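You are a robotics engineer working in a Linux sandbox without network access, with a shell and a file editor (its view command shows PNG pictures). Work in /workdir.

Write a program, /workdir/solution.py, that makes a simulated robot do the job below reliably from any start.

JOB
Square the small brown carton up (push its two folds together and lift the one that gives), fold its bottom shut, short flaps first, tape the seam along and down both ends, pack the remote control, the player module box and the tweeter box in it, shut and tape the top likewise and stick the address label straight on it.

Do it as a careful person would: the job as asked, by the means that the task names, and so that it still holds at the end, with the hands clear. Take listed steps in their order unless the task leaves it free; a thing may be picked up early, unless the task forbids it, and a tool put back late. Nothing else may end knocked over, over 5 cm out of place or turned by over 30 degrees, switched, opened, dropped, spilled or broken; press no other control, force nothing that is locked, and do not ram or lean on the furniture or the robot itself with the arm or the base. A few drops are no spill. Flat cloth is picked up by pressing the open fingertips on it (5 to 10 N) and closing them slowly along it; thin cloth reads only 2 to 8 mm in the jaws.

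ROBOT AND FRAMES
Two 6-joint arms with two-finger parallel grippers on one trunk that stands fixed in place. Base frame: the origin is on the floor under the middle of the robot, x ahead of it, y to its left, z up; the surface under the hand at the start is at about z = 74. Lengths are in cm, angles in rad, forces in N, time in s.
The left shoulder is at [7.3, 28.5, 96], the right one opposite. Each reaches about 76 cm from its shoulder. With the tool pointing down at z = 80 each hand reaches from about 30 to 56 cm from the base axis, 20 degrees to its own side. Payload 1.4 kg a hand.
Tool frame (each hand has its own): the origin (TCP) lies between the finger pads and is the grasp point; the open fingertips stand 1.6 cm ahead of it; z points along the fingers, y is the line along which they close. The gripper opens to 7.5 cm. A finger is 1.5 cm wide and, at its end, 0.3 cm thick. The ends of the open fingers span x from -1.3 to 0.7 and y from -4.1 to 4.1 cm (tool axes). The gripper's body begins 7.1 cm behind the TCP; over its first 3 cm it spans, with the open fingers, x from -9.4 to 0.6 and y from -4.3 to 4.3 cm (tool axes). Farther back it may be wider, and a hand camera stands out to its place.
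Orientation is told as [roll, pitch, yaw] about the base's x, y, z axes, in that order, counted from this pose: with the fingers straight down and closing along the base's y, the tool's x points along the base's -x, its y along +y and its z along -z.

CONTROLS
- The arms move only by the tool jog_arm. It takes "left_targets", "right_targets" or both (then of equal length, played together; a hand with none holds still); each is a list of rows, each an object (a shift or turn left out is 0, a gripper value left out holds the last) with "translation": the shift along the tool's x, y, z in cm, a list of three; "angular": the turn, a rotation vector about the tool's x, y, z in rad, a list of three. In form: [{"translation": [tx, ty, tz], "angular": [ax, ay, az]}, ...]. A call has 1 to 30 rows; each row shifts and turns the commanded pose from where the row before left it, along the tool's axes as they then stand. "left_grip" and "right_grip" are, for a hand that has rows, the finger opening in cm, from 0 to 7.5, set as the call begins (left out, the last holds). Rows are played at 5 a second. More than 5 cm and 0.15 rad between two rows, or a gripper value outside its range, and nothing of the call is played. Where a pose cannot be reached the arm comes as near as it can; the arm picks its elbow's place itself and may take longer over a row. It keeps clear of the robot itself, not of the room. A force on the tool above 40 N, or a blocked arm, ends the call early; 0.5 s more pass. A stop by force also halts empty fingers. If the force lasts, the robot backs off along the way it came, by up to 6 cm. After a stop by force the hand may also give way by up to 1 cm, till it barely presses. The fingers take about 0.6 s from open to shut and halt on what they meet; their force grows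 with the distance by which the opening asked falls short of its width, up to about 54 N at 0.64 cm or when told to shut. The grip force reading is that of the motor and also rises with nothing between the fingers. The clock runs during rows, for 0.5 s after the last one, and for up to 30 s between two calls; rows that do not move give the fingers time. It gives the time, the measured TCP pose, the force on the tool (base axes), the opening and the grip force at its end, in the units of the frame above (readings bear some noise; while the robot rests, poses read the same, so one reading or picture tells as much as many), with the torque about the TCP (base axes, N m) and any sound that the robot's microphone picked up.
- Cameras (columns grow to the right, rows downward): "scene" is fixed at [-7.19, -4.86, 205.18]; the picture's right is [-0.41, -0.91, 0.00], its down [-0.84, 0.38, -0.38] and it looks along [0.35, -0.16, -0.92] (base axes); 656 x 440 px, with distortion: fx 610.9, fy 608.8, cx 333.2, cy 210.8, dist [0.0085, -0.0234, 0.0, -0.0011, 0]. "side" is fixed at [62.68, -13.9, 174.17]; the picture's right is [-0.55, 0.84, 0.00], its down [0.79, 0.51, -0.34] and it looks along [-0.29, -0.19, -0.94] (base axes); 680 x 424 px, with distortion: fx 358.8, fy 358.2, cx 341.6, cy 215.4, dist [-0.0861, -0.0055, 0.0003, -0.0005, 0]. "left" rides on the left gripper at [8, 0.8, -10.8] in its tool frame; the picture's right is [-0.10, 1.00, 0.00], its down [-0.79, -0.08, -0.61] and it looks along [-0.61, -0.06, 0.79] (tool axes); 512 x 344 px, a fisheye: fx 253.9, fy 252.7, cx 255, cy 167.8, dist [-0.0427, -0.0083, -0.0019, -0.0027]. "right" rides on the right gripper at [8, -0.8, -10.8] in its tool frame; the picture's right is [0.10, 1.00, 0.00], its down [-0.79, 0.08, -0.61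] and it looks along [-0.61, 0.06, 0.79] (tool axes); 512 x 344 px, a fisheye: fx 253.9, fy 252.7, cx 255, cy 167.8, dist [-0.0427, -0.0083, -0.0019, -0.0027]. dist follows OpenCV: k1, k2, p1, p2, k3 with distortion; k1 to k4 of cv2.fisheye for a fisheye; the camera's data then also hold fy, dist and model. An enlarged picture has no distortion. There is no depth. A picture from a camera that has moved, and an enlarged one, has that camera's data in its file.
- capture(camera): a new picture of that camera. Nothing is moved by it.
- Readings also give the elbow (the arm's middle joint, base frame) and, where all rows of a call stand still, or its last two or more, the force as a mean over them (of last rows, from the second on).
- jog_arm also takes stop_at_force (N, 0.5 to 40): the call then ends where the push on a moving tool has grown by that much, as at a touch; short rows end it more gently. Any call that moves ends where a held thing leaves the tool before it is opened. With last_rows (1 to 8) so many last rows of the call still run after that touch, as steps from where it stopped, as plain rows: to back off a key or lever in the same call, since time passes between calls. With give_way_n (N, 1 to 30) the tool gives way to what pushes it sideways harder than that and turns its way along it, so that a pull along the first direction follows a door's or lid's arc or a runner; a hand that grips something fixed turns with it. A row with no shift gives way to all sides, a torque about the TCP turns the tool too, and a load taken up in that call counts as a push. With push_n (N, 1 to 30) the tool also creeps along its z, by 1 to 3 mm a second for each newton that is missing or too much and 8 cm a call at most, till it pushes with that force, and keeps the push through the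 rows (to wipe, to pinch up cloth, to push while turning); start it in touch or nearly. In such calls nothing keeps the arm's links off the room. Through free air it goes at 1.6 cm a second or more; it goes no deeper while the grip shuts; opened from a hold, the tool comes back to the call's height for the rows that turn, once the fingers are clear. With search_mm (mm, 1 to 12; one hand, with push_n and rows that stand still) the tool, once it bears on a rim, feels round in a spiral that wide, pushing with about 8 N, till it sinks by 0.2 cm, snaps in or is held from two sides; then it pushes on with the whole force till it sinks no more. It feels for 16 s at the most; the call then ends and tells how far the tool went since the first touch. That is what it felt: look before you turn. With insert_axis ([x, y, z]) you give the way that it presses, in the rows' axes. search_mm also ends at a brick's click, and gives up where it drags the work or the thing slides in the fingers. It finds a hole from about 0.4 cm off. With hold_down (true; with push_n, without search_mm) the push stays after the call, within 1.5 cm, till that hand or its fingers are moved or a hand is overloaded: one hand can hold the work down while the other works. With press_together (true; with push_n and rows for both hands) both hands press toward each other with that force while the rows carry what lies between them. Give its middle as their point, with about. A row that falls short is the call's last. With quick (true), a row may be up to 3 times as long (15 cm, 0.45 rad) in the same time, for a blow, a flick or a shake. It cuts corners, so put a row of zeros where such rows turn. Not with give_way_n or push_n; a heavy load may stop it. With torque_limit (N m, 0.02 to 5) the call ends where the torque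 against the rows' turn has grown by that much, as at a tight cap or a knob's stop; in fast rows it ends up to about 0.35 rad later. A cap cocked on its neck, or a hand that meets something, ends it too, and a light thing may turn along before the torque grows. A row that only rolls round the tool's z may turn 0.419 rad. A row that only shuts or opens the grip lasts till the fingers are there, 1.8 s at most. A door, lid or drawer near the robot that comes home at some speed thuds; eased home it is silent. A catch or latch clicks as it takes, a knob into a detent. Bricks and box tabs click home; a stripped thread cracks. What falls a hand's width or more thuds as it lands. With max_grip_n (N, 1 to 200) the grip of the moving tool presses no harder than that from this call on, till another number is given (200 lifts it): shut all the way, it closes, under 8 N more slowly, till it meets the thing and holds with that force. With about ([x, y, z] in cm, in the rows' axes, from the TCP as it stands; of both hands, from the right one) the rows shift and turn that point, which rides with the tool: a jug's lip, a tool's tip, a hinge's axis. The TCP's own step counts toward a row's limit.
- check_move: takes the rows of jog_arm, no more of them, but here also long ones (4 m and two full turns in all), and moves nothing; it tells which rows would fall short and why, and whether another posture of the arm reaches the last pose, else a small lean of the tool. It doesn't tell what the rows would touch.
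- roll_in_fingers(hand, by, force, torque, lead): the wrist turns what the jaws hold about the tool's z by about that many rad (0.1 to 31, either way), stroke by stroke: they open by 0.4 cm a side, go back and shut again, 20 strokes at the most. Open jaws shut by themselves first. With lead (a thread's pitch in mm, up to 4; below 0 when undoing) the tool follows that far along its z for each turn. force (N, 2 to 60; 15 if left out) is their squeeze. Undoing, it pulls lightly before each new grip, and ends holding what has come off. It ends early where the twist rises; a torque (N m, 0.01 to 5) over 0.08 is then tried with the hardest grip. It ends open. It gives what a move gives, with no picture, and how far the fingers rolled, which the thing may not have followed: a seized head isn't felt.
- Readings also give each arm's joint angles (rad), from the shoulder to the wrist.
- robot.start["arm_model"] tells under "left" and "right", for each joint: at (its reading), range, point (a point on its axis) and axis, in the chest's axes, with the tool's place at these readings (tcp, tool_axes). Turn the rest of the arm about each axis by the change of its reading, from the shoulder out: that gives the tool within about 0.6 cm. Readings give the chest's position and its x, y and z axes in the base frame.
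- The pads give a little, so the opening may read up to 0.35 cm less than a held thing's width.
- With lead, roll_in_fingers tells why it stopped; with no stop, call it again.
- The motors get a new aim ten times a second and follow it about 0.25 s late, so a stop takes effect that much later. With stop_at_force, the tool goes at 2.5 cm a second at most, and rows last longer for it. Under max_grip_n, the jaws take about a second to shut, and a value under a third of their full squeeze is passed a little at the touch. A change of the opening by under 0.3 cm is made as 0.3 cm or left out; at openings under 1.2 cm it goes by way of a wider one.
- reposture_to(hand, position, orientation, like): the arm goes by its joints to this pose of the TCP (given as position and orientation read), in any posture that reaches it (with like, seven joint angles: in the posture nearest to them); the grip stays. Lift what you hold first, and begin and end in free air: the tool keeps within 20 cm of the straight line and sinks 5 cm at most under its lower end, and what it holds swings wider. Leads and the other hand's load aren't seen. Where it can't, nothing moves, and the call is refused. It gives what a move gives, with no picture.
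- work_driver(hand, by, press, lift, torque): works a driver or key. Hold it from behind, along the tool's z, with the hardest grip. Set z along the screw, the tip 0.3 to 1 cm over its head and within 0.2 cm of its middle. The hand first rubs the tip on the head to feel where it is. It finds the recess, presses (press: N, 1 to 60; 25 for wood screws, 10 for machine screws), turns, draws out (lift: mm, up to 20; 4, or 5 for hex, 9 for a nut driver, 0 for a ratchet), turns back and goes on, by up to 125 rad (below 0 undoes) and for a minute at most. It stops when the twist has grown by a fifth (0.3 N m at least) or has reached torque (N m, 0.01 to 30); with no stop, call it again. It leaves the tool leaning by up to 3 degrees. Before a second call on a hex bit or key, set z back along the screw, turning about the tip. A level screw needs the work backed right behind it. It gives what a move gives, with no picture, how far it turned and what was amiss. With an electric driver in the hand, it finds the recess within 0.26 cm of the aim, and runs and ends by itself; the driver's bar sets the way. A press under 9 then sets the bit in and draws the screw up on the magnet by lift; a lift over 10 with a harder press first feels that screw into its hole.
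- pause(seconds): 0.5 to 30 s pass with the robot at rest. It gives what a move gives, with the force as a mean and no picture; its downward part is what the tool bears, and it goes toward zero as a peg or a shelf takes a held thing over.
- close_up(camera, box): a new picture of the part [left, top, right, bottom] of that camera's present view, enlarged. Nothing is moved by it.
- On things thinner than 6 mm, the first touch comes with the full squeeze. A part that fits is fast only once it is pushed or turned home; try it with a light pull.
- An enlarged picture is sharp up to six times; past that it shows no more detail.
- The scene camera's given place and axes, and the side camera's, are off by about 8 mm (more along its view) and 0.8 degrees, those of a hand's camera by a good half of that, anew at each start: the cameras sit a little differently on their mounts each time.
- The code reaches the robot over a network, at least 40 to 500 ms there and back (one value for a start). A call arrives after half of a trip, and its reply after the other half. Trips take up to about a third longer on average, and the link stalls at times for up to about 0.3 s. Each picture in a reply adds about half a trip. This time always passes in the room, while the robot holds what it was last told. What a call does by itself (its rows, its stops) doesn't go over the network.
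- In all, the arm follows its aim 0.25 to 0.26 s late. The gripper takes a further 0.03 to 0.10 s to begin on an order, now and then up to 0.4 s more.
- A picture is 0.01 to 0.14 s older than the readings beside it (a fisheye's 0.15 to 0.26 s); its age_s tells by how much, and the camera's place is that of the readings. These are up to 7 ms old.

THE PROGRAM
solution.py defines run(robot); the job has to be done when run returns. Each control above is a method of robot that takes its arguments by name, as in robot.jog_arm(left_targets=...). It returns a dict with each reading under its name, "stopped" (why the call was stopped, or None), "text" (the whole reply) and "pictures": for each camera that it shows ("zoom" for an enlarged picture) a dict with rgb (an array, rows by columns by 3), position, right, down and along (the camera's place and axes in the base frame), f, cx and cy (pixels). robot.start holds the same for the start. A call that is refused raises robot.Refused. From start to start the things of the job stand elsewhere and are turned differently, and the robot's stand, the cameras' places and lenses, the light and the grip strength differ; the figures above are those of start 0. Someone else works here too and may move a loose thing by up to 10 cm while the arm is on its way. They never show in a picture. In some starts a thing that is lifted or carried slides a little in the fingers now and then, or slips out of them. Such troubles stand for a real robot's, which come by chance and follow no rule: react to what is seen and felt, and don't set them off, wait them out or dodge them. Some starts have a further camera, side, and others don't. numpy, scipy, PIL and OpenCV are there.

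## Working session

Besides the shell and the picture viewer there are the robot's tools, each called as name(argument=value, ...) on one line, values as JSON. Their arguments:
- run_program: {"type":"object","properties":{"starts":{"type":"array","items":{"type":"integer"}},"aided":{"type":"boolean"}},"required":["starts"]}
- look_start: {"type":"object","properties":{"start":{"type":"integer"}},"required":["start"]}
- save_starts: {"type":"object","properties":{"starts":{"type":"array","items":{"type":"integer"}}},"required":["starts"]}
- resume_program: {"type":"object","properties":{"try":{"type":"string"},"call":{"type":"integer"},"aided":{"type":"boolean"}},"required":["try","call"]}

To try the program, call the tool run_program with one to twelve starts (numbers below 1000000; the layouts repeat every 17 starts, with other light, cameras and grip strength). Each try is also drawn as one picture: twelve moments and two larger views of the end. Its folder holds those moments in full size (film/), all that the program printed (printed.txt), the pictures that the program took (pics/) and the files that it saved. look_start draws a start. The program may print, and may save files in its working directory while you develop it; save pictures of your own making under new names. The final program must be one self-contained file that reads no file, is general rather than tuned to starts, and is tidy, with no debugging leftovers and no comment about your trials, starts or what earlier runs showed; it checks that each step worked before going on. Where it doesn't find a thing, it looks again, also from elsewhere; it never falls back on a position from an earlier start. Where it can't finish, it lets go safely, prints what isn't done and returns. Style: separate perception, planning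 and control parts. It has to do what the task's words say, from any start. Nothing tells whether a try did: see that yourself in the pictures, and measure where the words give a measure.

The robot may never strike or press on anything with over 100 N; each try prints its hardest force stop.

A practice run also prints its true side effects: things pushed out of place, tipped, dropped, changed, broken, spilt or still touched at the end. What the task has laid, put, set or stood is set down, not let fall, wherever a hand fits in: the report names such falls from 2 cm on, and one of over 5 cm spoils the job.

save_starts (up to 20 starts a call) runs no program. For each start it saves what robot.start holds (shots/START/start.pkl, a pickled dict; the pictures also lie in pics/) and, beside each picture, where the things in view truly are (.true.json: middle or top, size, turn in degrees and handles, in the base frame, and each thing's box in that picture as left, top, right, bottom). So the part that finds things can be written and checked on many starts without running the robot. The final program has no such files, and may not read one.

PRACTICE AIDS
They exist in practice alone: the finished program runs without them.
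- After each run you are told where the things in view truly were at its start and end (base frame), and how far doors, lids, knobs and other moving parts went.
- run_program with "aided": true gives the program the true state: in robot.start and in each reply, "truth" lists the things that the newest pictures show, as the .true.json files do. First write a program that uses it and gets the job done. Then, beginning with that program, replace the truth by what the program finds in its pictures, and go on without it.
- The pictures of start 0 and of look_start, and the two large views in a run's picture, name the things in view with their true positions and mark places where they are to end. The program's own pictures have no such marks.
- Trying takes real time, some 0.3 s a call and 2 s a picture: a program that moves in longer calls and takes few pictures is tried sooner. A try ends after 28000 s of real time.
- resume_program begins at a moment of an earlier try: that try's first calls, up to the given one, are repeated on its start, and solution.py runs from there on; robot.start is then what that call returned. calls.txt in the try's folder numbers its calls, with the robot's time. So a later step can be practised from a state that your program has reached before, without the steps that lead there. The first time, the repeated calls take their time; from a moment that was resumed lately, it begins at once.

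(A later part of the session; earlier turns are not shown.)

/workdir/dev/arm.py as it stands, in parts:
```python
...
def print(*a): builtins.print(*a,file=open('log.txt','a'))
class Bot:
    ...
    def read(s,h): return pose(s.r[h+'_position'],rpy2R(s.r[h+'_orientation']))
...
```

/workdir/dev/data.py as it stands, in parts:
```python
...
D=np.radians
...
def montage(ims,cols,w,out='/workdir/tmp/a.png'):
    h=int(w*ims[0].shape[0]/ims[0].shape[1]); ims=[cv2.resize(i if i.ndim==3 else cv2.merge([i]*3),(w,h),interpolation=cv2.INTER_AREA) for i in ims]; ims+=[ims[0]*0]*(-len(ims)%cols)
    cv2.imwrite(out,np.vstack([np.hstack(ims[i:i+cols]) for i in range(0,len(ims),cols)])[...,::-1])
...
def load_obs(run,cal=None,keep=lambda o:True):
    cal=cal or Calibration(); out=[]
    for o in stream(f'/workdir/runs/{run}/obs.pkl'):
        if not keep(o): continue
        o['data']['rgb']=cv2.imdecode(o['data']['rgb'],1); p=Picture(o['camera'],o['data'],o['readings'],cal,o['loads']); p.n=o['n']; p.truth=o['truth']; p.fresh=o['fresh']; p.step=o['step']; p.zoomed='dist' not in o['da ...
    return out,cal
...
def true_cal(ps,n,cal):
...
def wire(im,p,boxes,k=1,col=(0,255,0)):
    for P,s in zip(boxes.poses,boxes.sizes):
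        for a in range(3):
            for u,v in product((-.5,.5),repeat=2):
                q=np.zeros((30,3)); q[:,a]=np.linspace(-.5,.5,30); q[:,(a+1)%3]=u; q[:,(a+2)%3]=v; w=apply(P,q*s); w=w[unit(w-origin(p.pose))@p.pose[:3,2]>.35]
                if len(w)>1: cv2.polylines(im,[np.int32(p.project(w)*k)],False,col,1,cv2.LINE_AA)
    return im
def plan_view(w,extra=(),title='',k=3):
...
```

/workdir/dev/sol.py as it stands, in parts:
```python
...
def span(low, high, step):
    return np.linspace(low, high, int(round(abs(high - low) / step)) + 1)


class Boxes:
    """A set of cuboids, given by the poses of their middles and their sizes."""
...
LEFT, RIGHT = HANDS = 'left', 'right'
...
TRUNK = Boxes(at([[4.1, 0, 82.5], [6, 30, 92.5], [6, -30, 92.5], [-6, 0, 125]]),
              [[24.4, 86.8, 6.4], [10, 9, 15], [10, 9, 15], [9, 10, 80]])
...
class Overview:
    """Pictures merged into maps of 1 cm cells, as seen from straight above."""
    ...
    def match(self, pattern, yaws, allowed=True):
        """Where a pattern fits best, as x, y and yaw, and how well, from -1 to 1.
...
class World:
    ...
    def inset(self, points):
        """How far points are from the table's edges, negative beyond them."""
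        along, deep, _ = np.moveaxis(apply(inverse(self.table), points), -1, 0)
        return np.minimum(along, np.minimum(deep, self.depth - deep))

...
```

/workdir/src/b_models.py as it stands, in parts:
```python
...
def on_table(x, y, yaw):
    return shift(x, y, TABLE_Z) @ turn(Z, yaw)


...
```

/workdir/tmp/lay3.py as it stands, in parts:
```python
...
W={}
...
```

```bash
cd /workdir && cat dev/harness.py dev/data.py dev/fake.py dev/build.py tmp/lay3.py tmp/c3.py solution.py
```

```text
"""dev wrapper: logging, truth, checkpoints"""
import sys,pickle,time,os,traceback,builtins; sys.dont_write_bytecode=True
import sol; from sol import *
np.set_printoptions(precision=1,suppress=True,linewidth=250)
D=np.radians; DEG=np.degrees
class G: n=0; truth={}; fresh={}; work=None; step=''; clock=0; keep=True; out=None; verbose=False
def log(*a):
    s=' '.join(f'{x:.2f}' if isinstance(x,(float,np.floating)) else str(x) for x in a)
    s=' '.join(s.replace('[ ','[').replace('[ ','[').replace(' ]',']').replace('. ',' ').replace('.]',']').split())
    builtins.print(f'{G.n} {s}',file=G.out or open('log.txt','a'))
class Proxy:
    def __init__(s,robot): s.r=robot; s.start=robot.start; s.Refused=robot.Refused; s.note(robot.start)
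    def __getstate__(s): return {'r':None}
    def note(s,r):
        G.clock=r.get('clock',G.clock)
        if r.get('pictures'): G.fresh={t['name'].replace('small brown carton','C').strip():t for t in r.get('truth',[])}; G.truth.update(G.fresh)
    def call(s,name,k):
        G.n+=1; r=getattr(s.r,name)(**k); s.note(r)
        extra=[l for l in r.get('text','').splitlines() if l.strip() and not l.startswith(('clock','left_','right_','chest','left joints','right joints','truth','truly'))]
        if extra and name not in('capture','close_up'): log('TEXT',' / '.join(extra)[:200])
        if name=='jog_arm':
            a=G.work.arms; pickle.dump((G.n,G.step,dict(a.commands),dict(a.aims),{k:v for k,v in r.items() if k not in('pictures','text','truth')},list(a.loads),[h for h in HANDS if h+'_targets' in k]),open('hist.pkl','ab'))
        return r
    def jog_arm(s,**k): return s.call('jog_arm',k)
    def capture(s,**k): return s.call('capture',k)
    def close_up(s,**k): return s.call('close_up',k)
    def check_move(s,**k): return s.call('check_move',k)
_pic=Eyes._picture
def _picture(self,camera,data):
    p=_pic(self,camera,data); p.n=G.n
    if G.keep:
        d=dict(data); d['rgb']=cv2.imencode('.png',data['rgb'])[1]
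        pickle.dump(dict(n=G.n,step=G.step,camera=camera,data=d,readings={k:v for k,v in self.arms.readings.items() if k not in('pictures','text','truth')},loads=p.loads,truth=dict(G.truth),fresh=list(G.fresh)),open('obs.pkl','ab'))
    return p
Eyes._picture=_picture
def mark(name):
    w=G.work; r=w.arms.readings; w.arms.readings={k:v for k,v in r.items() if k!='pictures'}
    pickle.dump((G.n,w,G.truth),open(f'state_{name}.pkl','wb')); log(f'== {name} t={G.clock:.0f} cpu={time.process_time():.0f}')
def begin(robot,frm=None):
    p=Proxy(robot)
    if frm:
        G.n,w,t=pickle.load(open(f'/workdir/runs/{frm[0]}/state_{frm[1]}.pkl','rb')); G.truth={**t,**G.truth}; w.arms.robot=w.eyes.robot=p
    else: w=Work(p)
    G.work=w; G.robot=p; return w
def go(robot,steps,frm=None):
    try:
        w=begin(robot,frm)
        for name,f in steps:
            G.step=name; mark(name); f(w)
        mark('end')
    except Exception as e:
        tb=[f for f in traceback.extract_tb(e.__traceback__) if 'harness' not in f.filename]
        log('FAIL',type(e).__name__,str(e)[:150],' '.join(f'{f.name}:{f.lineno}' for f in tb[-6:]))
        mark('fail')
import sys,pickle,json,glob,time,os; sys.path.insert(0,'/workdir/dev'); sys.dont_write_bytecode=True
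from sol import *
np.set_printoptions(precision=2,suppress=True,linewidth=200)
D=np.radians
M=pickle.load(open('/workdir/tmp/M.pkl','rb'))
def tpose(t): return at(t['centre'])@turn(Z,D(t['yaw']))
def true_flat(n):
    t=M[n%17]['small brown carton inside']; p=apply(at(t['top'])@turn(Z,D(t['yaw'])),vec(7,4.2)); return Carton(p[0],p[1],D(t['yaw']),False,FLAT)
def start_pics(n,cal=None):
    s=pickle.load(open(f'/workdir/shots/{n}/start.pkl','rb')); cal=cal or Calibration()
    return [Picture(c,d,s,cal) for c,d in s['pictures'].items()]
def montage(ims,cols,w,out='/workdir/tmp/a.png'):
    h=int(w*ims[0].shape[0]/ims[0].shape[1]); ims=[cv2.resize(i if i.ndim==3 else cv2.merge([i]*3),(w,h),interpolation=cv2.INTER_AREA) for i in ims]; ims+=[ims[0]*0]*(-len(ims)%cols)
    cv2.imwrite(out,np.vstack([np.hstack(ims[i:i+cols]) for i in range(0,len(ims),cols)])[...,::-1])
def u8(a,lo,hi): return np.uint8(np.clip((np.nan_to_num(a,nan=lo)-lo)/(hi-lo),0,1)*255)
def stream(f):
    with open(f,'rb') as g:
        while True:
            try: yield pickle.load(g)
            except EOFError: return
def load_obs(run,cal=None,keep=lambda o:True):
    cal=cal or Calibration(); out=[]
    for o in stream(f'/workdir/runs/{run}/obs.pkl'):
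        if not keep(o): continue
        o['data']['rgb']=cv2.imdecode(o['data']['rgb'],1); p=Picture(o['camera'],o['data'],o['readings'],cal,o['loads']); p.n=o['n']; p.truth=o['truth']; p.fresh=o['fresh']; p.step=o['step']; p.zoomed='dist' not in o['data'] and o['data']['f']>700; out.append(p)
    return out,cal
def draw(p,model,values,obst=Boxes(),k=2,crop=True):
    o=Outline(p,model,model.boxes(*values),obst); im=cv2.resize(p.rgb,None,fx=k,fy=k,interpolation=cv2.INTER_CUBIC)
    if len(o.pixels)<5: return im
    off,st=o.edges(7)
    for q,n,f,s,ou,w in zip(o.pixels,o.normals,off,st,o.outer,o.weights):
        sup=(s/w*np.exp(-f**2/8)).max(); cv2.circle(im,tuple(np.int32(((q+.5)*k-.5)*4)),5,(0,255,0 if ou else 255) if sup>.4 else (255,0,0 if ou else 255),-1,cv2.LINE_AA,2)
    if crop:
        lo,hi=o.pixels.min(0)*k,o.pixels.max(0)*k; c=(lo+hi)/2; r=max((hi-lo)[0]/2/1.3,(hi-lo)[1]/2)+15
        im=cv2.getRectSubPix(im,(int(2.6*r),int(2*r)),tuple(map(float,c)))
    return im
FLATM=Model(lambda x,y,yaw:Carton(x,y,yaw,shear=FLAT).boxes(),'card')
def true_cal(ps,n,cal):
    T=true_flat(n); tv=np.array([T.x,T.y,T.yaw]); use=[p for p in ps if p.zoomed][-2:]+[p for p in ps if p.camera in HANDS][2:12]
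    c0=Calibration()
    for h in HANDS: find_mount(c0,[p for p in ps if p.camera==h][:6])
    prior=e=Estimate.guess(c0,tv,[.05,.05,.005])
    for p in use:
        f=fit(FLATM,[p],e)
        if f.support>.4: e=f
    e=fit(FLATM,use,prior,start=e.mean); cal.errors=e.mean[:ERRORS]; cal.certainty=leading(e.certainty,ERRORS)
    for p in ps:
        if p not in use: p.place(cal)
    return e,use
def wire(im,p,boxes,k=1,col=(0,255,0)):
    for P,s in zip(boxes.poses,boxes.sizes):
        for a in range(3):
            for u,v in product((-.5,.5),repeat=2):
                q=np.zeros((30,3)); q[:,a]=np.linspace(-.5,.5,30); q[:,(a+1)%3]=u; q[:,(a+2)%3]=v; w=apply(P,q*s); w=w[unit(w-origin(p.pose))@p.pose[:3,2]>.35]
                if len(w)>1: cv2.polylines(im,[np.int32(p.project(w)*k)],False,col,1,cv2.LINE_AA)
    return im
def plan_view(w,extra=(),title='',k=3):
    im=np.full((120*k,150*k,3),255,np.uint8); px=lambda P:np.int32(np.c_[(55-P[:,1])*k,(92-P[:,0])*k])
    cv2.fillPoly(im,[px(apply(w.table,np.array([[0,0,0],[200,0,0],[200,w.depth,0],[0,w.depth,0]])))],(240,228,210))
    def box(B,col,t=-1):
        for P,s in zip(B.poses,B.sizes):
            h=cv2.convexHull(px(apply(P,np.array(list(product((-.5,.5),repeat=3)))*s))); cv2.drawContours(im,[h],-1,col,t)
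    if w.carton: box(w.carton.boxes(),(205,170,110))
    for nme,p in w.places.items(): box(bulk(nme,p),{'le':(180,180,180),'ta':(220,40,40),'la':(60,60,90),'re':(0,0,0),'pl':(0,160,0),'tw':(0,0,230)}[nme[:2]])
    box(TRUNK,(90,90,90),1)
    for B,col in extra: box(B,col,1)
    cv2.putText(im,str(title),(5,20),0,.6,(0,0,0),2); return im
"""kinematic dry run"""
import sys,os,runpy; sys.path.insert(0,'/workdir/dev')
from harness import *
class Fake:
    class Refused(Exception): pass
    def __init__(s,n):
        s.start=pickle.load(open(f'/workdir/shots/{n}/start.pkl','rb')); s.start['truth']=list(pickle.load(open('/workdir/tmp/M.pkl','rb'))[n%17].values())
        s.r={k:v for k,v in s.start.items() if k!='pictures'}; s.r['stopped']=None; s.r['text']=''
        s.T={h:read_pose(s.r,h) for h in HANDS}
    def jog_arm(s,**k):
        for h in s.T:
            rows=k.get(h+'_targets',[]); assert len(rows)<=30
            for r in rows:
                assert np.linalg.norm(r['translation'])<=5 and np.linalg.norm(r['angular'])<=.15,r
                s.T[h]=s.T[h]@twist(np.r_[r['translation'],r['angular']])
            if h+'_grip' in k: assert rows and 0<=k[h+'_grip']<=7.5; s.r[h+'_grip_width']=k[h+'_grip']
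            s.r[h+'_position']=list(origin(s.T[h])); s.r[h+'_orientation']=list(Rotation.from_matrix((s.T[h]@inverse(posture()))[:3,:3]).as_euler('xyz'))
        s.r['clock']+=.8+.2*max(len(k.get(h+'_targets',[])) for h in HANDS)
        return dict(s.r)
    def capture(s,camera): s.r['clock']+=.45; return {'pictures':{camera:s.start['pictures'][camera]},'stopped':None}
    def close_up(s,camera,box): s.r['clock']+=.45; return {'pictures':{'zoom':s.start['pictures'][camera]},'stopped':None}
if __name__=='__main__':
    os.makedirs('/workdir/tmp/dry',exist_ok=True); os.chdir('/workdir/tmp/dry'); os.system('rm -f *.pkl')
    G.keep=False; G.out=sys.stdout; G.dry=True; time.sleep=lambda s:None
    g=runpy.run_path('/workdir/solution.py')
    for n in sys.argv[1:]: print('--',n); G.n=0; G.start=int(n); g['run'](Fake(int(n)))
import glob
def source(): return ''.join(open(f).read() for f in sorted(glob.glob('/workdir/src/*.py')))
if __name__=='__main__': open('/workdir/dev/sol.py','w').write(source())
import sys; sys.path.insert(0,'/workdir/dev')
from data import *
W={}
for n in range(17):
    w=World(); T=M[n]
    ps=start_pics(n)+start_pics(n+17)+start_pics(n+34); ps=[p for p in ps if p.camera not in HANDS]
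    find_room(w,ps)
    if 'carton leaflet' in T: w.places['leaflet']=on_table(*T['carton leaflet']['centre'][:2],D(T['carton leaflet']['yaw']))@shift(y=-9.65)
    w.table,w.depth=Overview(ps,bulk('leaflet',w.places['leaflet'])).table()
    ft=lambda k,a=0:on_table(*T[k]['centre'][:2],D(T[k]['yaw'])+a)
    w.places['tape gun']=ft('red tape gun'); w.places['label']=ft('address label',QUARTER)
    for g in GOODS: w.places[g]=ft(g,QUARTER*(g[0]=='r'))
    w.carton=true_flat(n); W[n]=w
pickle.dump(W,open('/workdir/tmp/worlds.pkl','wb'))
import sys; sys.path.insert(0,'/workdir/dev')
from data import *
import sol
OB={n:load_obs(f'046_start{n}')[0] for n in (0,7,2,49,23,33)}
def go(show=False):
  EE=[];CE=[]
  for n,ps in OB.items():
    cal=Calibration(); T=true_flat(n); tv=np.array([T.x,T.y,T.yaw]); t0=time.time()
    for h in HANDS: find_mount(cal,[p for p in ps if p.camera==h][:6])
    use=[p for p in ps if p.zoomed][-2:]+[p for p in ps if p.camera in HANDS][2:12]
    prior=e=Estimate.guess(cal,tv+[1.5,-1,.08],[2,2,.1]); S=[]
    for p in use:
        f=fit(FLATM,[p],e); S.append(f'{f.support:.1f}')
        if f.support>.4: e=f
    e=fit(FLATM,use,prior,start=e.mean); cal.errors=e.mean[:ERRORS]; cal.certainty=np.eye(ERRORS)*1e8; E=[]; t1=time.time()
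    for g,p in zip(GOODS,[p for p in ps if p.camera==LEFT][-3:]):
        t=p.truth[g]; v=np.r_[t['centre'],D(t['yaw'])]; f=fit(Model(lambda x,y,z,a:Boxes(shift(x,y,z)@turn(Z,a),t['size']),GOODS[g][1]),[p],Estimate.guess(cal,v,[1,1,.01,.1])); E.append((f.values-v)[:2]); S.append(f'g{f.support:.1f}')
    EE+=E; CE.append((e.values-tv)*[1,1,57])
    if show: print(n,*S,'err',CE[-1],*E,(e.mean[[3,21]]*57).round(1),round(t1-t0,1))
  return 'carton',np.mean(CE,0),np.std(CE,0),'goods',np.mean(EE,0),np.std(EE,0)
print(*go(True))
d0=Calibration.DOUBT.copy()
for nm,ch in(('notilt',{10:1e-4,11:1e-4}),('bigtilt',{10:.01,11:.01})):
    d=d0.copy()
    for i,v in ch.items(): d[i]=d[i+18]=v
    Calibration.DOUBT=d; print(nm,*go())
import sys; sys.path.insert(0,'/workdir/dev')
from harness import *
def run(robot): go(robot,[('survey',survey)])
```

```bash
cd /workdir && python3 - <<'E'
import re
s=open('tmp/lay3.py').read()
s=s.replace("w.places['tape gun']=ft('red tape gun');","G={7:(-.5,-46.5,D(-30)),15:(-5.7,-52.6,D(-11)),16:(5.5,-47.1,D(-27))}\n    if 'red tape gun' not in T and n not in G: G[n],sc=Overview(ps).match(GUN_PATTERN,span(-np.pi,np.pi,.1),w.inset(MAP)>0); print(n,G[n],sc)\n    w.places['tape gun']=on_table(*G[n]) if n in G else ft('red tape gun');")
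s+="\nmontage([plan_view(W[n],title=n) for n in range(17)],5,380)\n"
open('tmp/lay3.py','w').write(s)
E
python3 tmp/lay3.py
```

```text
8 [  6.   -55.    -0.25] 0.4323553
9 [ 39.   -42.     0.05] 0.50000757
```

View /workdir/tmp/a.png

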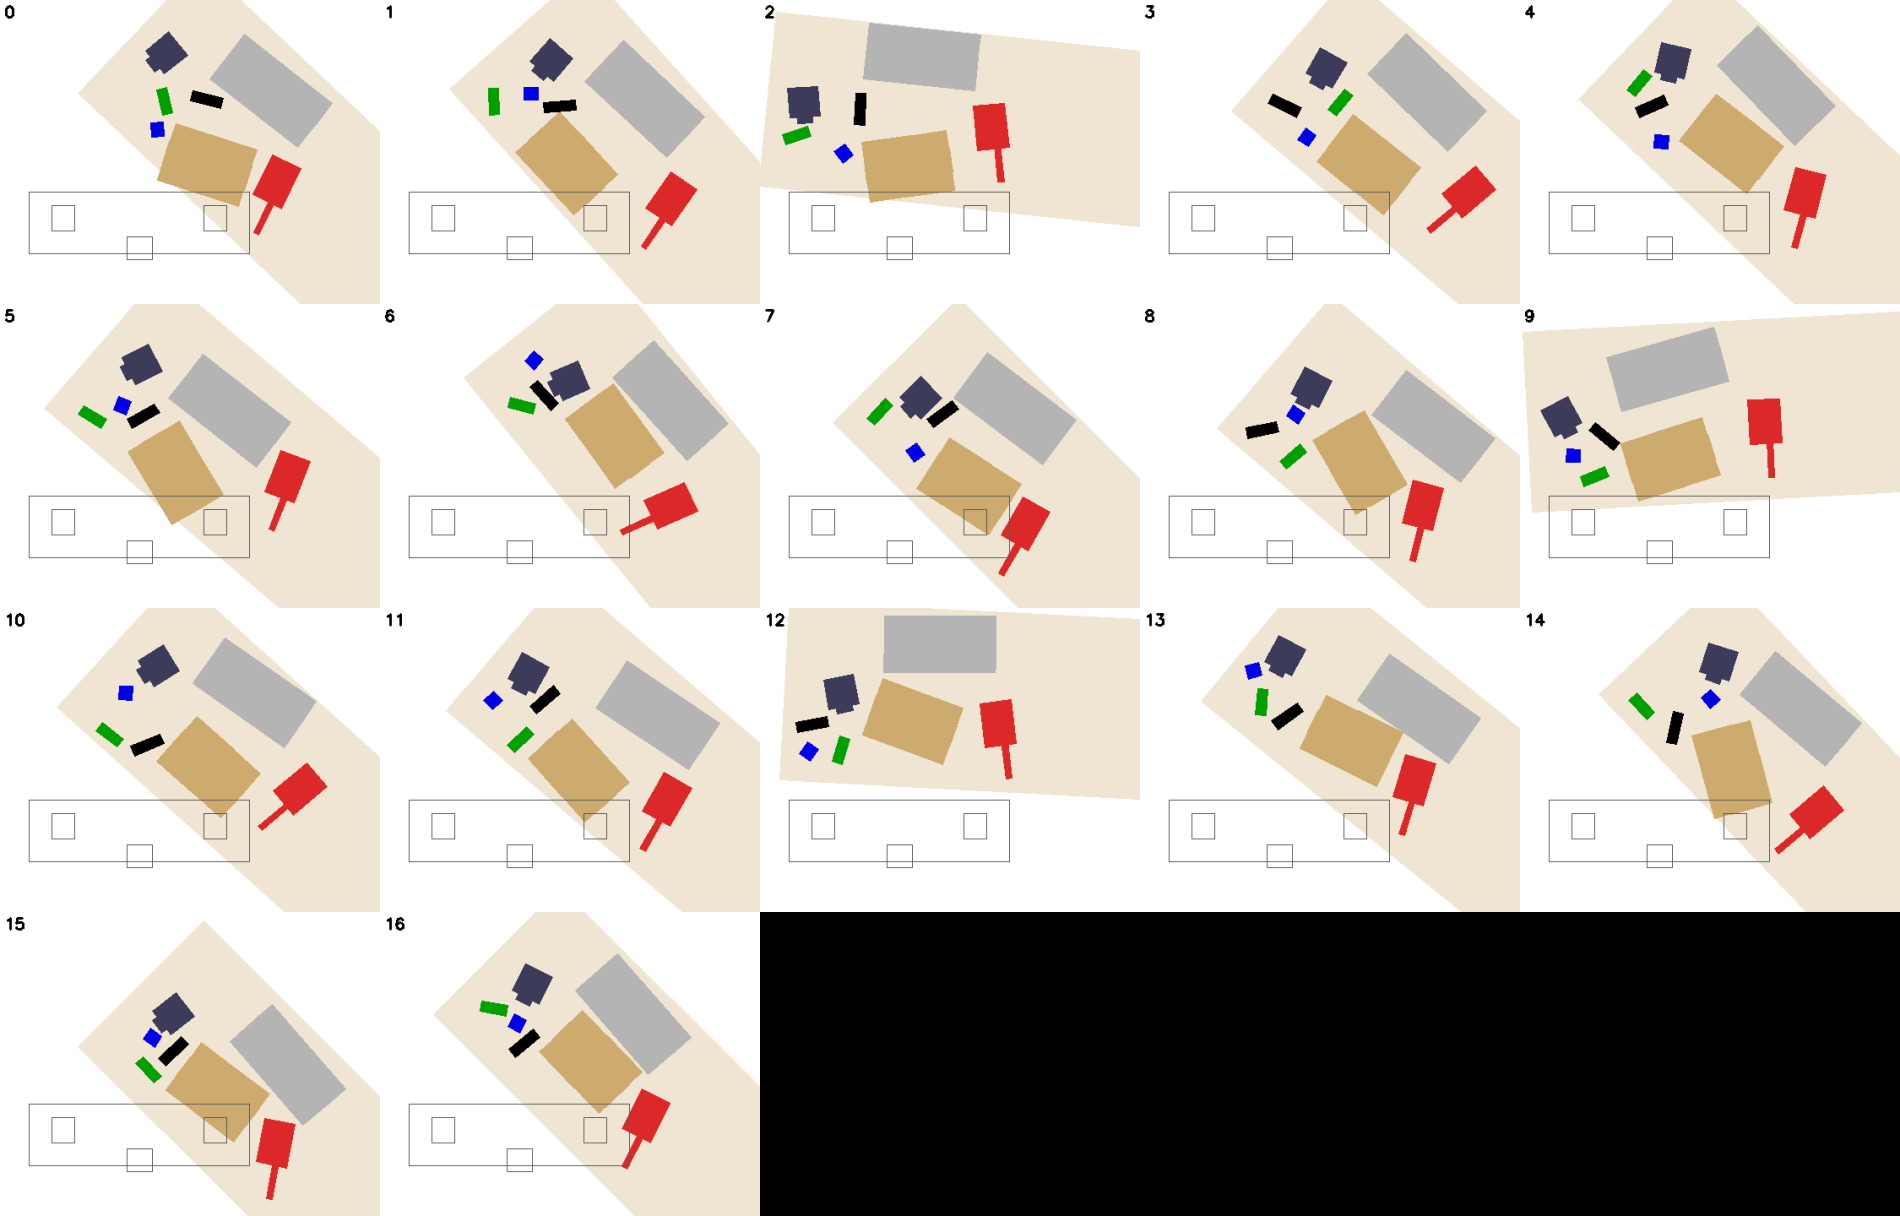

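```bash
cd /workdir && cat tmp/f1.py; ls runs | tr '\n' ' '; ls runs/008*; 
```

```text
import sys,pickle,time; sys.path.insert(0,'/workdir/dev')
from sol import *
np.set_printoptions(precision=2,suppress=True,linewidth=200)
D=np.radians
def fam(*r):
    g=grid(*r); return posture(*g),np.array(g).T
def near(P,nom,k=1): return -k*distance(P,nom)[1]
def ops(cx,cy,yaw):
    L=Carton(cx,cy,yaw); F=L.foot; out={}
    P,g=fam(span(D(50),D(130),D(20)),span(-.2,.6,.2),span(-.6,.6,.2))
    out['squeeze']=({LEFT:Ways([F@tip_at(vec(-10.3,0,.3),P)],0,near(P,posture(QUARTER,0,-.4),2)),RIGHT:Ways([F@tip_at(vec(24.3,0,.3),P)],0,near(P,posture(QUARTER,0,0),2))},Boxes(),g)
    P,g=fam([QUARTER],span(-.3,.6,.1),[.5])
    out['sweep']=({RIGHT:Ways([F@tip_at(vec(10+11.8*np.cos(t),0,.3+11.8*np.sin(t)),P,vec(-.3,-2.25,1.6)) for t in(.6,1.57,2.35)],4.5,near(P,posture(QUARTER,.1,.5)))},Boxes(),g)
    t,l,r=grid(span(.6,1.4,.1),span(.5,1.1,.15),span(-.6,.6,.3)); g=np.c_[t,l,r]
    out['roll']=({h:Ways([F@tip_at(vec(s*10.5,v,z),posture(QUARTER,t-a,s*l)@turn(Z,r)) for v,z,a in((0,7.4,0),(-4,15.5,1.25),(0,12,1.25))],0,-abs(l-.6)-abs(r)) for h,s in SIDE.items()},Boxes(),g)
    for nm,fl in(('B',0),('T',QUARTER)):
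        C=Carton(cx,cy,yaw,True,QUARTER,(0,)*4+(fl,)*4); Hn=C.hinges(); T=C.top
        P,g=fam(span(D(30),D(150),D(20)),span(-.2,.8,.2),span(-.9,.9,.15)); Pw=attitude(T)@P
        def onflap(i,a,r): G=Hn[i]@turn(X,-a); return touch(apply(G,vec(0,-.2,r)),rotate(G,-Y),Pw)
        out['short'+nm]=({h:Ways([onflap(END[h],a,4.5) for a in(0,1,1.95)],0,near(P,posture(QUARTER,.2,s*.5))) for h,s in SIDE.items()},C.folded({1:2,3:2}).boxes(),g)
        Cs=C.folded({1:1.57,3:1.57})
        out['sym'+nm]=({h:Ways([onflap(i,a,5.5) for a in(.6,1.57)],0,near(P,posture(QUARTER,0,SIDE[h]*.6))) for h,i in((LEFT,NEAR),(RIGHT,FAR))},Cs.folded({0:1.57,2:1.57}).boxes(),g)
        lam,fl2=grid(span(.9,1.6,.1),[0,np.pi]); g=np.c_[lam,fl2]
        def corner(i,a,back=0): return Hn[i]@turn(X,-a)@shift(-8.6,0,5.2)@posture(0,lam)@turn(Z,fl2)@shift(z=-back)
        W=lambda i:Ways([corner(i,0,5),corner(i,0),corner(i,1.1)],2,-abs(lam-1.2))
        out['nearL'+nm]=({LEFT:W(NEAR)},Boxes(),g); out['farR'+nm]=({RIGHT:W(FAR)},Boxes(),g)
        y,l=grid(span(-.5,.5,.1),span(-.4,.4,.1)); g=np.c_[y,l]
        out['slant'+nm]=({RIGHT:Ways([T@shift(0,1.5,z)@turn(Z,y)@turn(X,l)@tip_at(vec(-5.5),posture(0,-.68)) for z in(0,9)],0,-abs(y)-abs(l),slack=np.full(25,1.5)+np.r_[[9]*16,[0]*9])},Cs.boxes(),g)
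        y,l=grid(span(-.1,.1,.1),span(-.2,.6,.1)); g=np.c_[y,l]
        out['twotip'+nm]=({RIGHT:Ways([T@tip_at(vec(0,1.3,z),posture(QUARTER+y,l)) for z in(0,9)],7.5,-abs(y)-abs(l-.1))},Cs.boxes(),g)
        tau,gam,g2=grid(span(-.1,.4,.1),D(span(-110,-80,10)),D(span(-110,-50,15))); g=np.c_[tau,gam,g2]
        Tg=shift(-3.6,HANDLE_Y,-.6)@posture(np.pi,-tau)
        G=lambda u,z,ga:T@shift(u,0,z)@turn(Y,-ga)@turn(X,QUARTER)@at(-ROLLER)
        out['gun'+nm]=({RIGHT:Ways([G(14,-5,gam)@Tg,G(11.6,-5,gam)@Tg,G(8,2.5,gam)@Tg,G(-3,1.2,g2)@Tg],2.2,-abs(tau))},Cs.folded({0:1.57,2:1.57}).boxes(),g)
    return out
if __name__=='__main__':
  first=True
  for cx,cy in((42,-3),(40,-12),(40,-20),(36,-12),(36,-18),(36,-24),(32,-14),(32,-20)):
    for yaw in(-75,-90,-105,-120):
        o=ops(cx,cy,D(yaw))
        if first: print(' '*13,*[k.rjust(7) for k in o]); first=False
        print(f'{cx:3} {cy:4} {yaw:4}',*[f'{choose(w,b)[1]:7.1f}' for w,b,g in o.values()])
002_start12 005_start12 006_start12 007_start12 008_start12 009_start12 010_start12 011_start12 012_start12 013_start12 014_start12 015_start12 016_start12 017_start12 018_start12 019_start12 020_start12 021_start12 022_start12 023_start12 024_start12 025_start12 026_start12 027_start12 028_start12 029_start12 030_start12 031_start12 032_start12 033_start12 034_start12 035_start12 036_start12 037_start12 038_start12 039_start12 040_start12 041_start12 042_start12 043_start0 043_start1 043_start2 043_start3 043_start4 043_start5 044_start12 045_start12 046_start0 046_start2 046_start23 046_start33 046_start49 046_start7 calls.txt
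film.png
log.txt
printed.txt
solution.py
state_30.pkl
state_45.pkl
```

```bash
cd /workdir && for r in 008 012 023 026; do echo "#### $r"; grep -v '^import\|^from' runs/${r}_start12/solution.py | cut -c1-260; done; echo; cut -c1-220 runs/008_start12/log.txt | tail -22;  cut -c1-220 runs/012_start12/log.txt | tail -24
```

```text
#### 008
FROM=('007_start12',25)
def run(robot):
    b=begin(robot,FROM); F=b.F
    h='right'; c=app(F,[7,0,1.2]); y0=-.35+np.pi/2
    b.move({h:down(c+[0,0,6],y0,.1)}); b.move({h:down(c+[0,0,.4],y0,.1)},step=1); b.show('pressed',[h])
    c2=vec(35,-6,75.2)
    b.move({h:down(c2+[0,0,.4],y0+.35,.1)},step=1); b.show('dragged',[h]); b.move({h:down(c2+[0,-10,12],0,.1)})
    b.snap('scene')
    t=b.truth['C back wall']; ax=np.array(t['axis']); v=-unit([ax[0],ax[1],0]); u=np.cross(v,Z)
    F=pose(vec(*t['centre'][:2],74)-14*u,np.column_stack([u,v,Z])); b.F=F; print(F[:3,3],u)
    b.mark('dragged')
    yaw=np.arctan2(v[1],v[0])
    def tip(h,uu,zz,lean):
        R=down([0,0,0],yaw,.0,lean)[:3,:3]; p=app(F,[uu,0,zz])
        return pose(p-R@vec(-.3,0,1.6),R)
    b.move({'left':tip('left',-12,8,-.6),'right':tip('right',26,8,.7)},grip={h:0 for h in H}); b.show('above')
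    b.move({'left':tip('left',-11.5,.0,-.6),'right':tip('right',25.5,.1,.7)},step=1); b.show('near')
    b.move({'left':tip('left',-10,.0,-.6),'right':tip('right',24,.1,.7)},step=.4); b.show('near')
    b.snap('left'); b.snap('right')
    for uu,zz in((23.3,.3),(22.5,.5),(22,1.2),(22,2.2)):
        b.move({'right':tip('right',uu,zz,.7)},step=.3,hold=1); b.show('push')
    b.snap('right'); b.snap('scene')
    for th in (20,40,60,90):
        t0=np.radians(th)
        b.move({'right':tip('right',10+12.3*np.cos(t0)+.4*np.sin(t0),.3+12.3*np.sin(t0)-.4*np.cos(t0),.7)},step=.7,hold=1); b.show(f'arc {th}')
    b.mark('square')
    b.snap('right'); b.snap('scene')
    b.move({'right':tip('right',20,13,.7)},step=.7,hold=5); b.show('released')
    b.call('pause',seconds=10); b.show('waited',['right'])
    b.snap('scene')
#### 012
FROM=('008_start12',30)
def frame(b):
    t=b.truth['C back wall']; ax=np.array(t['axis']); v=-unit([ax[0],ax[1],0]); u=np.cross(v,Z)
    return pose(vec(*t['centre'][:2],74)-14*u,np.column_stack([u,v,Z]))
def run(robot):
    b=begin(robot,FROM)
    for k,(ll,lr,zl,zr) in enumerate([(0,0,.3,.2),(.4,0,.3,.2),(.15,.15,.3,.2),(.6,.6,.3,1.0),(0,.4,.3,.2),(.6,.6,.6,.7)]):
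        F=frame(b); u,v=F[:3,0],F[:3,1]; yaw=np.arctan2(v[1],v[0])
        def tip(h,uu,zz):
            R=down([0,0,0],yaw,.0,{'left':-ll,'right':lr}[h])[:3,:3]; p=app(F,[uu,0,zz])
            return pose(p-R@TIP,R)
        b.move({'left':tip('left',-12,4),'right':tip('right',26,4)},grip={h:0 for h in H})
        b.move({'left':tip('left',-11.8,zl),'right':tip('right',25.8,zr)},step=1)
        if k==0:
            for h in H: b.call('close_up',camera=h,box=[170,40,340,160])
        b.move({'left':tip('left',-10.2,zl),'right':tip('right',24.2,zr)},step=.5); b.show(f'near {k}')
        for f,dz in((5,0),(10,0),(16,0),(16,1),(23,1),(30,1)):
            b.move({'left':push(tip('left',-10.9,zl),f*u-Z),'right':push(tip('right',24.9,zr+dz),-f*u-.5*Z)},step=.6)
            if b.truth['C left wall']['now']>4: break
        b.show(f'{f} N'); print(b.truth['C right wall']['centre'])
        if b.truth['C left wall']['now']>4: break
        b.move({'left':push(tip('left',-10.9,zl),10*u),'right':push(tip('right',24.9,zr),-10*u)},step=1)
        b.move({'left':push(tip('left',-11.9,zl+.3),0*u),'right':push(tip('right',25.9,zr+.3),0*u)},step=1)
    b.mark('gave')
    b.snap('right'); b.snap('left'); b.snap('scene')
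#### 023
FROM=('022_start12',63)
RT=vec(-.3,-2.25,1.6)
def run(robot):
    b=begin(robot,FROM)
    b.snap('side'); F=lying_frame(b); u,v=F[:3,0],F[:3,1]
    def wall(th,f,out=0,du=0,dz=0):
        t=np.radians(th); l=np.arcsin(2.2*np.sin(max(t,np.pi/2))/4.5)
        return push(place(F,[10+11.8*np.cos(t)+.5*np.sin(t)+out+du,0,.3+11.8*np.sin(t)-.3*np.cos(t)+dz],ori(90,.1,l),RT),f[0]*u+f[1]*Z,TIP)
    def show(t): print(b.n,t,b.angles(),'tip',app(inv(F),app(b.true('right'),RT)).round(1),'pivot',app(inv(F),b.truth['C right wall']['pivot']).round(1),[(felt(b,h)@F[:3,:3]).round(1) for h in H])
    b.move({'right':[wall(35,(0,0),4,0,6),wall(35,(0,0),3,0,.5)],'left':push(place(F,[-10.4,0,.4],ori(90,0,-.6)),2*u-Z)},grip={'right':4.5}); show('ready')
    b.move({'right':[wall(a,(-2,0),0,0,.7) for a in (45,60,75,90,98)]},step=1.5); show(98)
    b.move({'right':wall(100,(-2,-6))},step=1.5); show(100); b.snap('side')
    b.move({'left':[push(place(F,[-13,0,2],ori(90,0,-.6)),0*u),push(place(F,[-20,-4,10],ori(90,0,-.5)),0*u),push(place(F,[-26,-10,20],ori(90,.4,-.3)),0*u)]}); show('left away')
    b.move({'right':[wall(a,(-1,-5)) for a in (110,120,132)]},step=1.5); show(132); b.snap('side'); b.mark()
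    for a in (145,160,172,178):
        du=11.8*(np.cos(np.radians(132))-np.cos(np.radians(a)))
        b.move({'right':wall(a,(0,-5),0,du)},step=1); show(a)
    b.snap('side'); b.mark(); F=lying_frame(b)
    b.move({'right':[wall(a,(0,0)) for a in range(165,85,-15)]+[wall(90,(0,0),5,0,3)]},step=1.5); show('free')
    b.snap('side'); b.mark()
#### 026
FROM=('023_start12',78)
def run(robot):
    b=begin(robot,FROM)
    b.snap('side'); c,yaw,a=tube_state(b); v=hdir(yaw+np.pi/2); u=hdir(yaw); C=tube_frame(b)
    def show(t):
        b.snap('side'); c,yw,a=tube_state(b); C=tube_frame(b)
        print(b.n,t,c.round(1),round(np.degrees(yw)),'roll',round(a),b.angles(),*[app(inv(C),app(b.true(h),TIP)).round(1) for h in H],*[(felt(b,h)@rot(Z*yaw)).round(1) for h in H])
    t0=1.05
    b.move(seq([pinch(c+12*Z,yaw,3,0,0,.7),pinch(c,yaw,2.5,0,0,t0)]),grip={h:0 for h in H})
    b.move(seq([pinch(c,yaw,0,0,0,t0),pinch(c,yaw,0,6,0,t0)]),step=1); show('pinch')
    yaw=np.radians(-90); v=hdir(yaw+np.pi/2); u=hdir(yaw)
    c=vec(35,-3,74+15.5); a=70; t1=t0-np.radians(a)
    b.move(seq([pinch(b.aim['left'][:3,3]*0+tube_state(b)[0]+4*Z,tube_state(b)[1],0,6,.45,t0),pinch(c,yaw,0,6,.45,t1)]),step=2,turn=.08); show('turned')
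    a=tube_state(b)[2]
    r=lambda a:rot(-u*np.radians(a))@(-11.8*v+7.3*Z); piv=c-r(a); piv[2]=74
    b.move(seq([pinch(piv+r(x),yaw,0,6,-1,t1) for x in np.linspace(a,90,4)]),step=1); show('rolled')
    c=tube_state(b)[0]
    b.move(seq([pinch(c,yaw,0,0,0,t1),pinch(c,yaw,3,0,0,t1),pinch(c+16*Z,yaw,4,0,0,.3)]),step=2); show('free'); b.mark()
    c,yaw,_=tube_state(b); F=pose([*c[:2],74+11.9+4.5],rot(Z*yaw)); u=F[:3,0]
    def short(th,r=4.5,out=0,lean=.5,f=0):
        t=np.radians(th); return {h:push(place(F,[s*(10.2-r*np.sin(t)+(.2+out)*np.cos(t)),0,r*np.cos(t)+(.2+out)*np.sin(t)],ori(90,.2,s*lean)),f*(-s*np.cos(t)*u-np.sin(t)*Z)) for h,s in(('left',-1),('right',1))}
    b.move(seq([short(0,out=2)]+[short(a,f=1.5) for a in (0,20,40,60)]),step=1.5); show(60)
    b.move(seq([short(a,f=1.5) for a in (75,90)]),step=1.5); show(90)
    b.move(seq([short(a,f=1.5) for a in (105,120)]),step=1.5); show(120)
    b.move(seq([short(a,f=2) for a in (135,140)]),step=1.5); show(140)
    b.move(seq([short(a) for a in (120,100,80,60,30)]+[short(10,r=12)]),step=1.5); show('free'); b.mark()

27 pressed  r p[47.3 -5.1 77. ] e[0.2 0.2 1.4] a0.5 F[ 2. -0.  6.] g7.5  Lw=2
28 dragged  r p[38.  -4.5 77.4] e[3.  1.5 1.8] a7.2 F[5. 1. 4.] g7.5  Lw=2
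[39.57 -0.53 74.  ] [-0.32 -0.95  0.  ]
MARK dragged call 30 t 55.1
31 above  l p[43.2 12.  83.2] e[-0.2  0.2 -0.2] a1.0 F[-2.  1. -0.] g0.0| r p[ 30.7 -26.2  83. ] e[ 0.1 -0.1 -0.2] a0.5 F[1. 1. 2.] g0.0  Lw=2
32 near  l p[43.5 11.4 75.7] e[0.3 0.1 0.4] a0.5 F[-1.  1.  3.] g0.0| r p[ 30.9 -25.8  75.2] e[ 0.1 -0.2 -0.2] a0.3 F[-1. -1.  0.] g0.0  Lw=2
33 near  l p[43.5 10.8 75.7] e[0.8 0.9 0.4] a1.1 F[6. 2. 2.] g0.0| r p[ 31.5 -24.2  75.2] e[ 0.2 -0.1 -0.1] a0.3 F[ 0. -1.  0.] g0.0  Lw=2
36 push  l p[43.5 10.8 75.7] e[0.8 0.9 0.4] a1.0 F[4. 3. 2.] g0.0| r p[ 31.5 -23.6  75.2] e[-0.  -0.1 -0.3] a0.5 F[ 0. -2. -1.] g0.0  Lw=2 Rw=2
37 push  l p[43.5 10.8 75.7] e[0.8 0.9 0.4] a1.0 F[2. 3. 3.] g0.0| r p[ 31.7 -22.8  75.4] e[-0.  -0.1 -0.4] a0.5 F[ 1. -1. -1.] g0.0  Lw=2 Rw=2
38 push  l p[43.5 10.8 75.7] e[0.8 0.9 0.4] a1.0 F[3. 3. 2.] g0.0| r p[ 32.  -22.4  76. ] e[ 0.1 -0.2 -0.4] a0.1 F[ 0. -2. -2.] g0.0  Lw=2 Rw=2
39 push  l p[43.5 10.8 75.7] e[0.8 0.9 0.4] a1.0 F[3. 3. 2.] g0.0| r p[ 32.  -22.4  77.1] e[ 0.1 -0.1 -0.3] a0.3 F[ 4. -1. -5.] g0.0  Lw=2 Rw=2
42 arc 20  l p[43.5 10.8 75.7] e[0.8 0.9 0.4] a1.0 F[3. 3. 2.] g0.0| r p[ 32.  -22.1  79. ] e[-0.1 -0.1 -0.4] a0.3 F[-0.  0. -1.] g0.0  Lw=2 Rw=2
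43 arc 40  l p[43.5 10.8 75.7] e[0.8 0.9 0.4] a1.0 F[4. 2. 3.] g0.0| r p[ 32.7 -20.   82.8] e[ 0.   0.  -0.3] a0.6 F[ 0. -0. -1.] g0.0  Lw=2 Rw=2
44 arc 60  l p[43.5 10.8 75.7] e[0.8 0.9 0.4] a1.0 F[4. 3. 3.] g0.0| r p[ 33.7 -17.1  85.7] e[-0.  -0.1 -0.3] a0.4 F[-0.  0. -2.] g0.0  Lw=2 Rw=2
45 arc 90  l p[43.5 10.8 75.7] e[0.8 0.9 0.4] a1.0 F[3. 3. 3.] g0.0| r p[ 35.6 -11.4  87.7] e[-0.1 -0.1 -0.1] a0.4 F[-2. -0. -1.] g0.0  Lw=2 Rw=2
MARK square call 45 t 82.1
48 released  l p[43.5 10.8 75.7] e[0.8 0.9 0.4] a1.0 F[3. 3. 2.] g0.0| r p[ 32.9 -20.5  87.9] e[ 0.3 -0.1 -0.4] a0.4 F[2. 0. 0.] g0.0  Lw=2
49 waited  r p[ 32.9 -20.5  87.9] e[ 0.3 -0.1 -0.4] a0.4 F[ 2.  1. -0.] g0.0  Lw=2
35 near 0  l p[42.8  9.3 76. ] e[0.2 0.  0.1] a0.3 F[-4.  2.  0.] g0.0| r p[ 31.7 -23.5  75.7] e[ 0.1 -0.1 -0.1] a0.3 F[-5. -1.  1.] g0.0  Lw=2 Rw=2
41 30 N  l p[42.3  8.  76. ] e[-0.5 -1.9  0.1] a3.8 F[ 8. 26.  1.] g0.0| r p[ 32.3 -22.5  76.8] e[ 1.   1.5 -0. ] a4.6 F[ -9. -25.  -0.] g0.0  Lw=2 Rw=2
[34.4, -16.6, 75.1]
46 near 1  l p[42.7 10.  75.9] e[ 0.2 -0.   0.1] a0.2 F[-1.  2. -2.] g0.0| r p[ 32.  -23.4  75.7] e[ 0.1 -0.1 -0.1] a0.4 F[-1. -0.  1.] g0.0  Lw=2 Rw=2
52 30 N  l p[42.  9. 76.] e[-0.7 -1.8  0.2] a3.4 F[11. 26.  0.] g0.0| r p[ 32.9 -22.3  76.9] e[1.2 1.7 0.1] a5.4 F[ -6. -24.   1.] g0.0  Lw=6 Rw=6
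[34.9, -16.3, 74.9]
MARK gave call 52 t 98.4
```

```bash
cd /workdir && cat > tmp/g1.py <<'E'
import sys; sys.path.insert(0,'/workdir/dev')
from data import *
ims=[]
for n in (0,7,2,49,23,33):
    ps,cal=load_obs(f'046_start{n}'); true_cal(ps,n,cal); pickle.dump(cal,open(f'/workdir/tmp/cal{n}.pkl','wb'))
    p=[p for p in ps if p.camera==RIGHT][-1]; im=p.rgb.copy(); t=p.truth['red tape gun']; print(n,t['centre'],t['yaw'],t['size'],[k for k in p.truth if 'gun' in k or 'tape' in k])
    wire(im,p,Boxes(TRUNK.poses[:1],TRUNK.sizes[:1])); ims.append(im)
montage(ims,3,600)
E
python3 tmp/g1.py
```

```text
0 [14.3, -51.4, 76.9] -26.0 [30.7, 12.5, 5.8] ['red tape gun']
7 [-0.5, -46.5, 76.9] -30.0 [30.7, 12.5, 5.8] ['red tape gun']
2 [35.4, -36.9, 76.9] 6.0 [30.7, 12.5, 5.8] ['red tape gun']
49 [-5.7, -52.6, 76.9] -11.0 [30.7, 12.5, 5.8] ['red tape gun']
23 [9.7, -53.8, 76.9] -66.0 [30.7, 12.5, 5.8] ['red tape gun']
33 [5.5, -47.1, 76.9] -27.0 [30.7, 12.5, 5.8] ['red tape gun']
```

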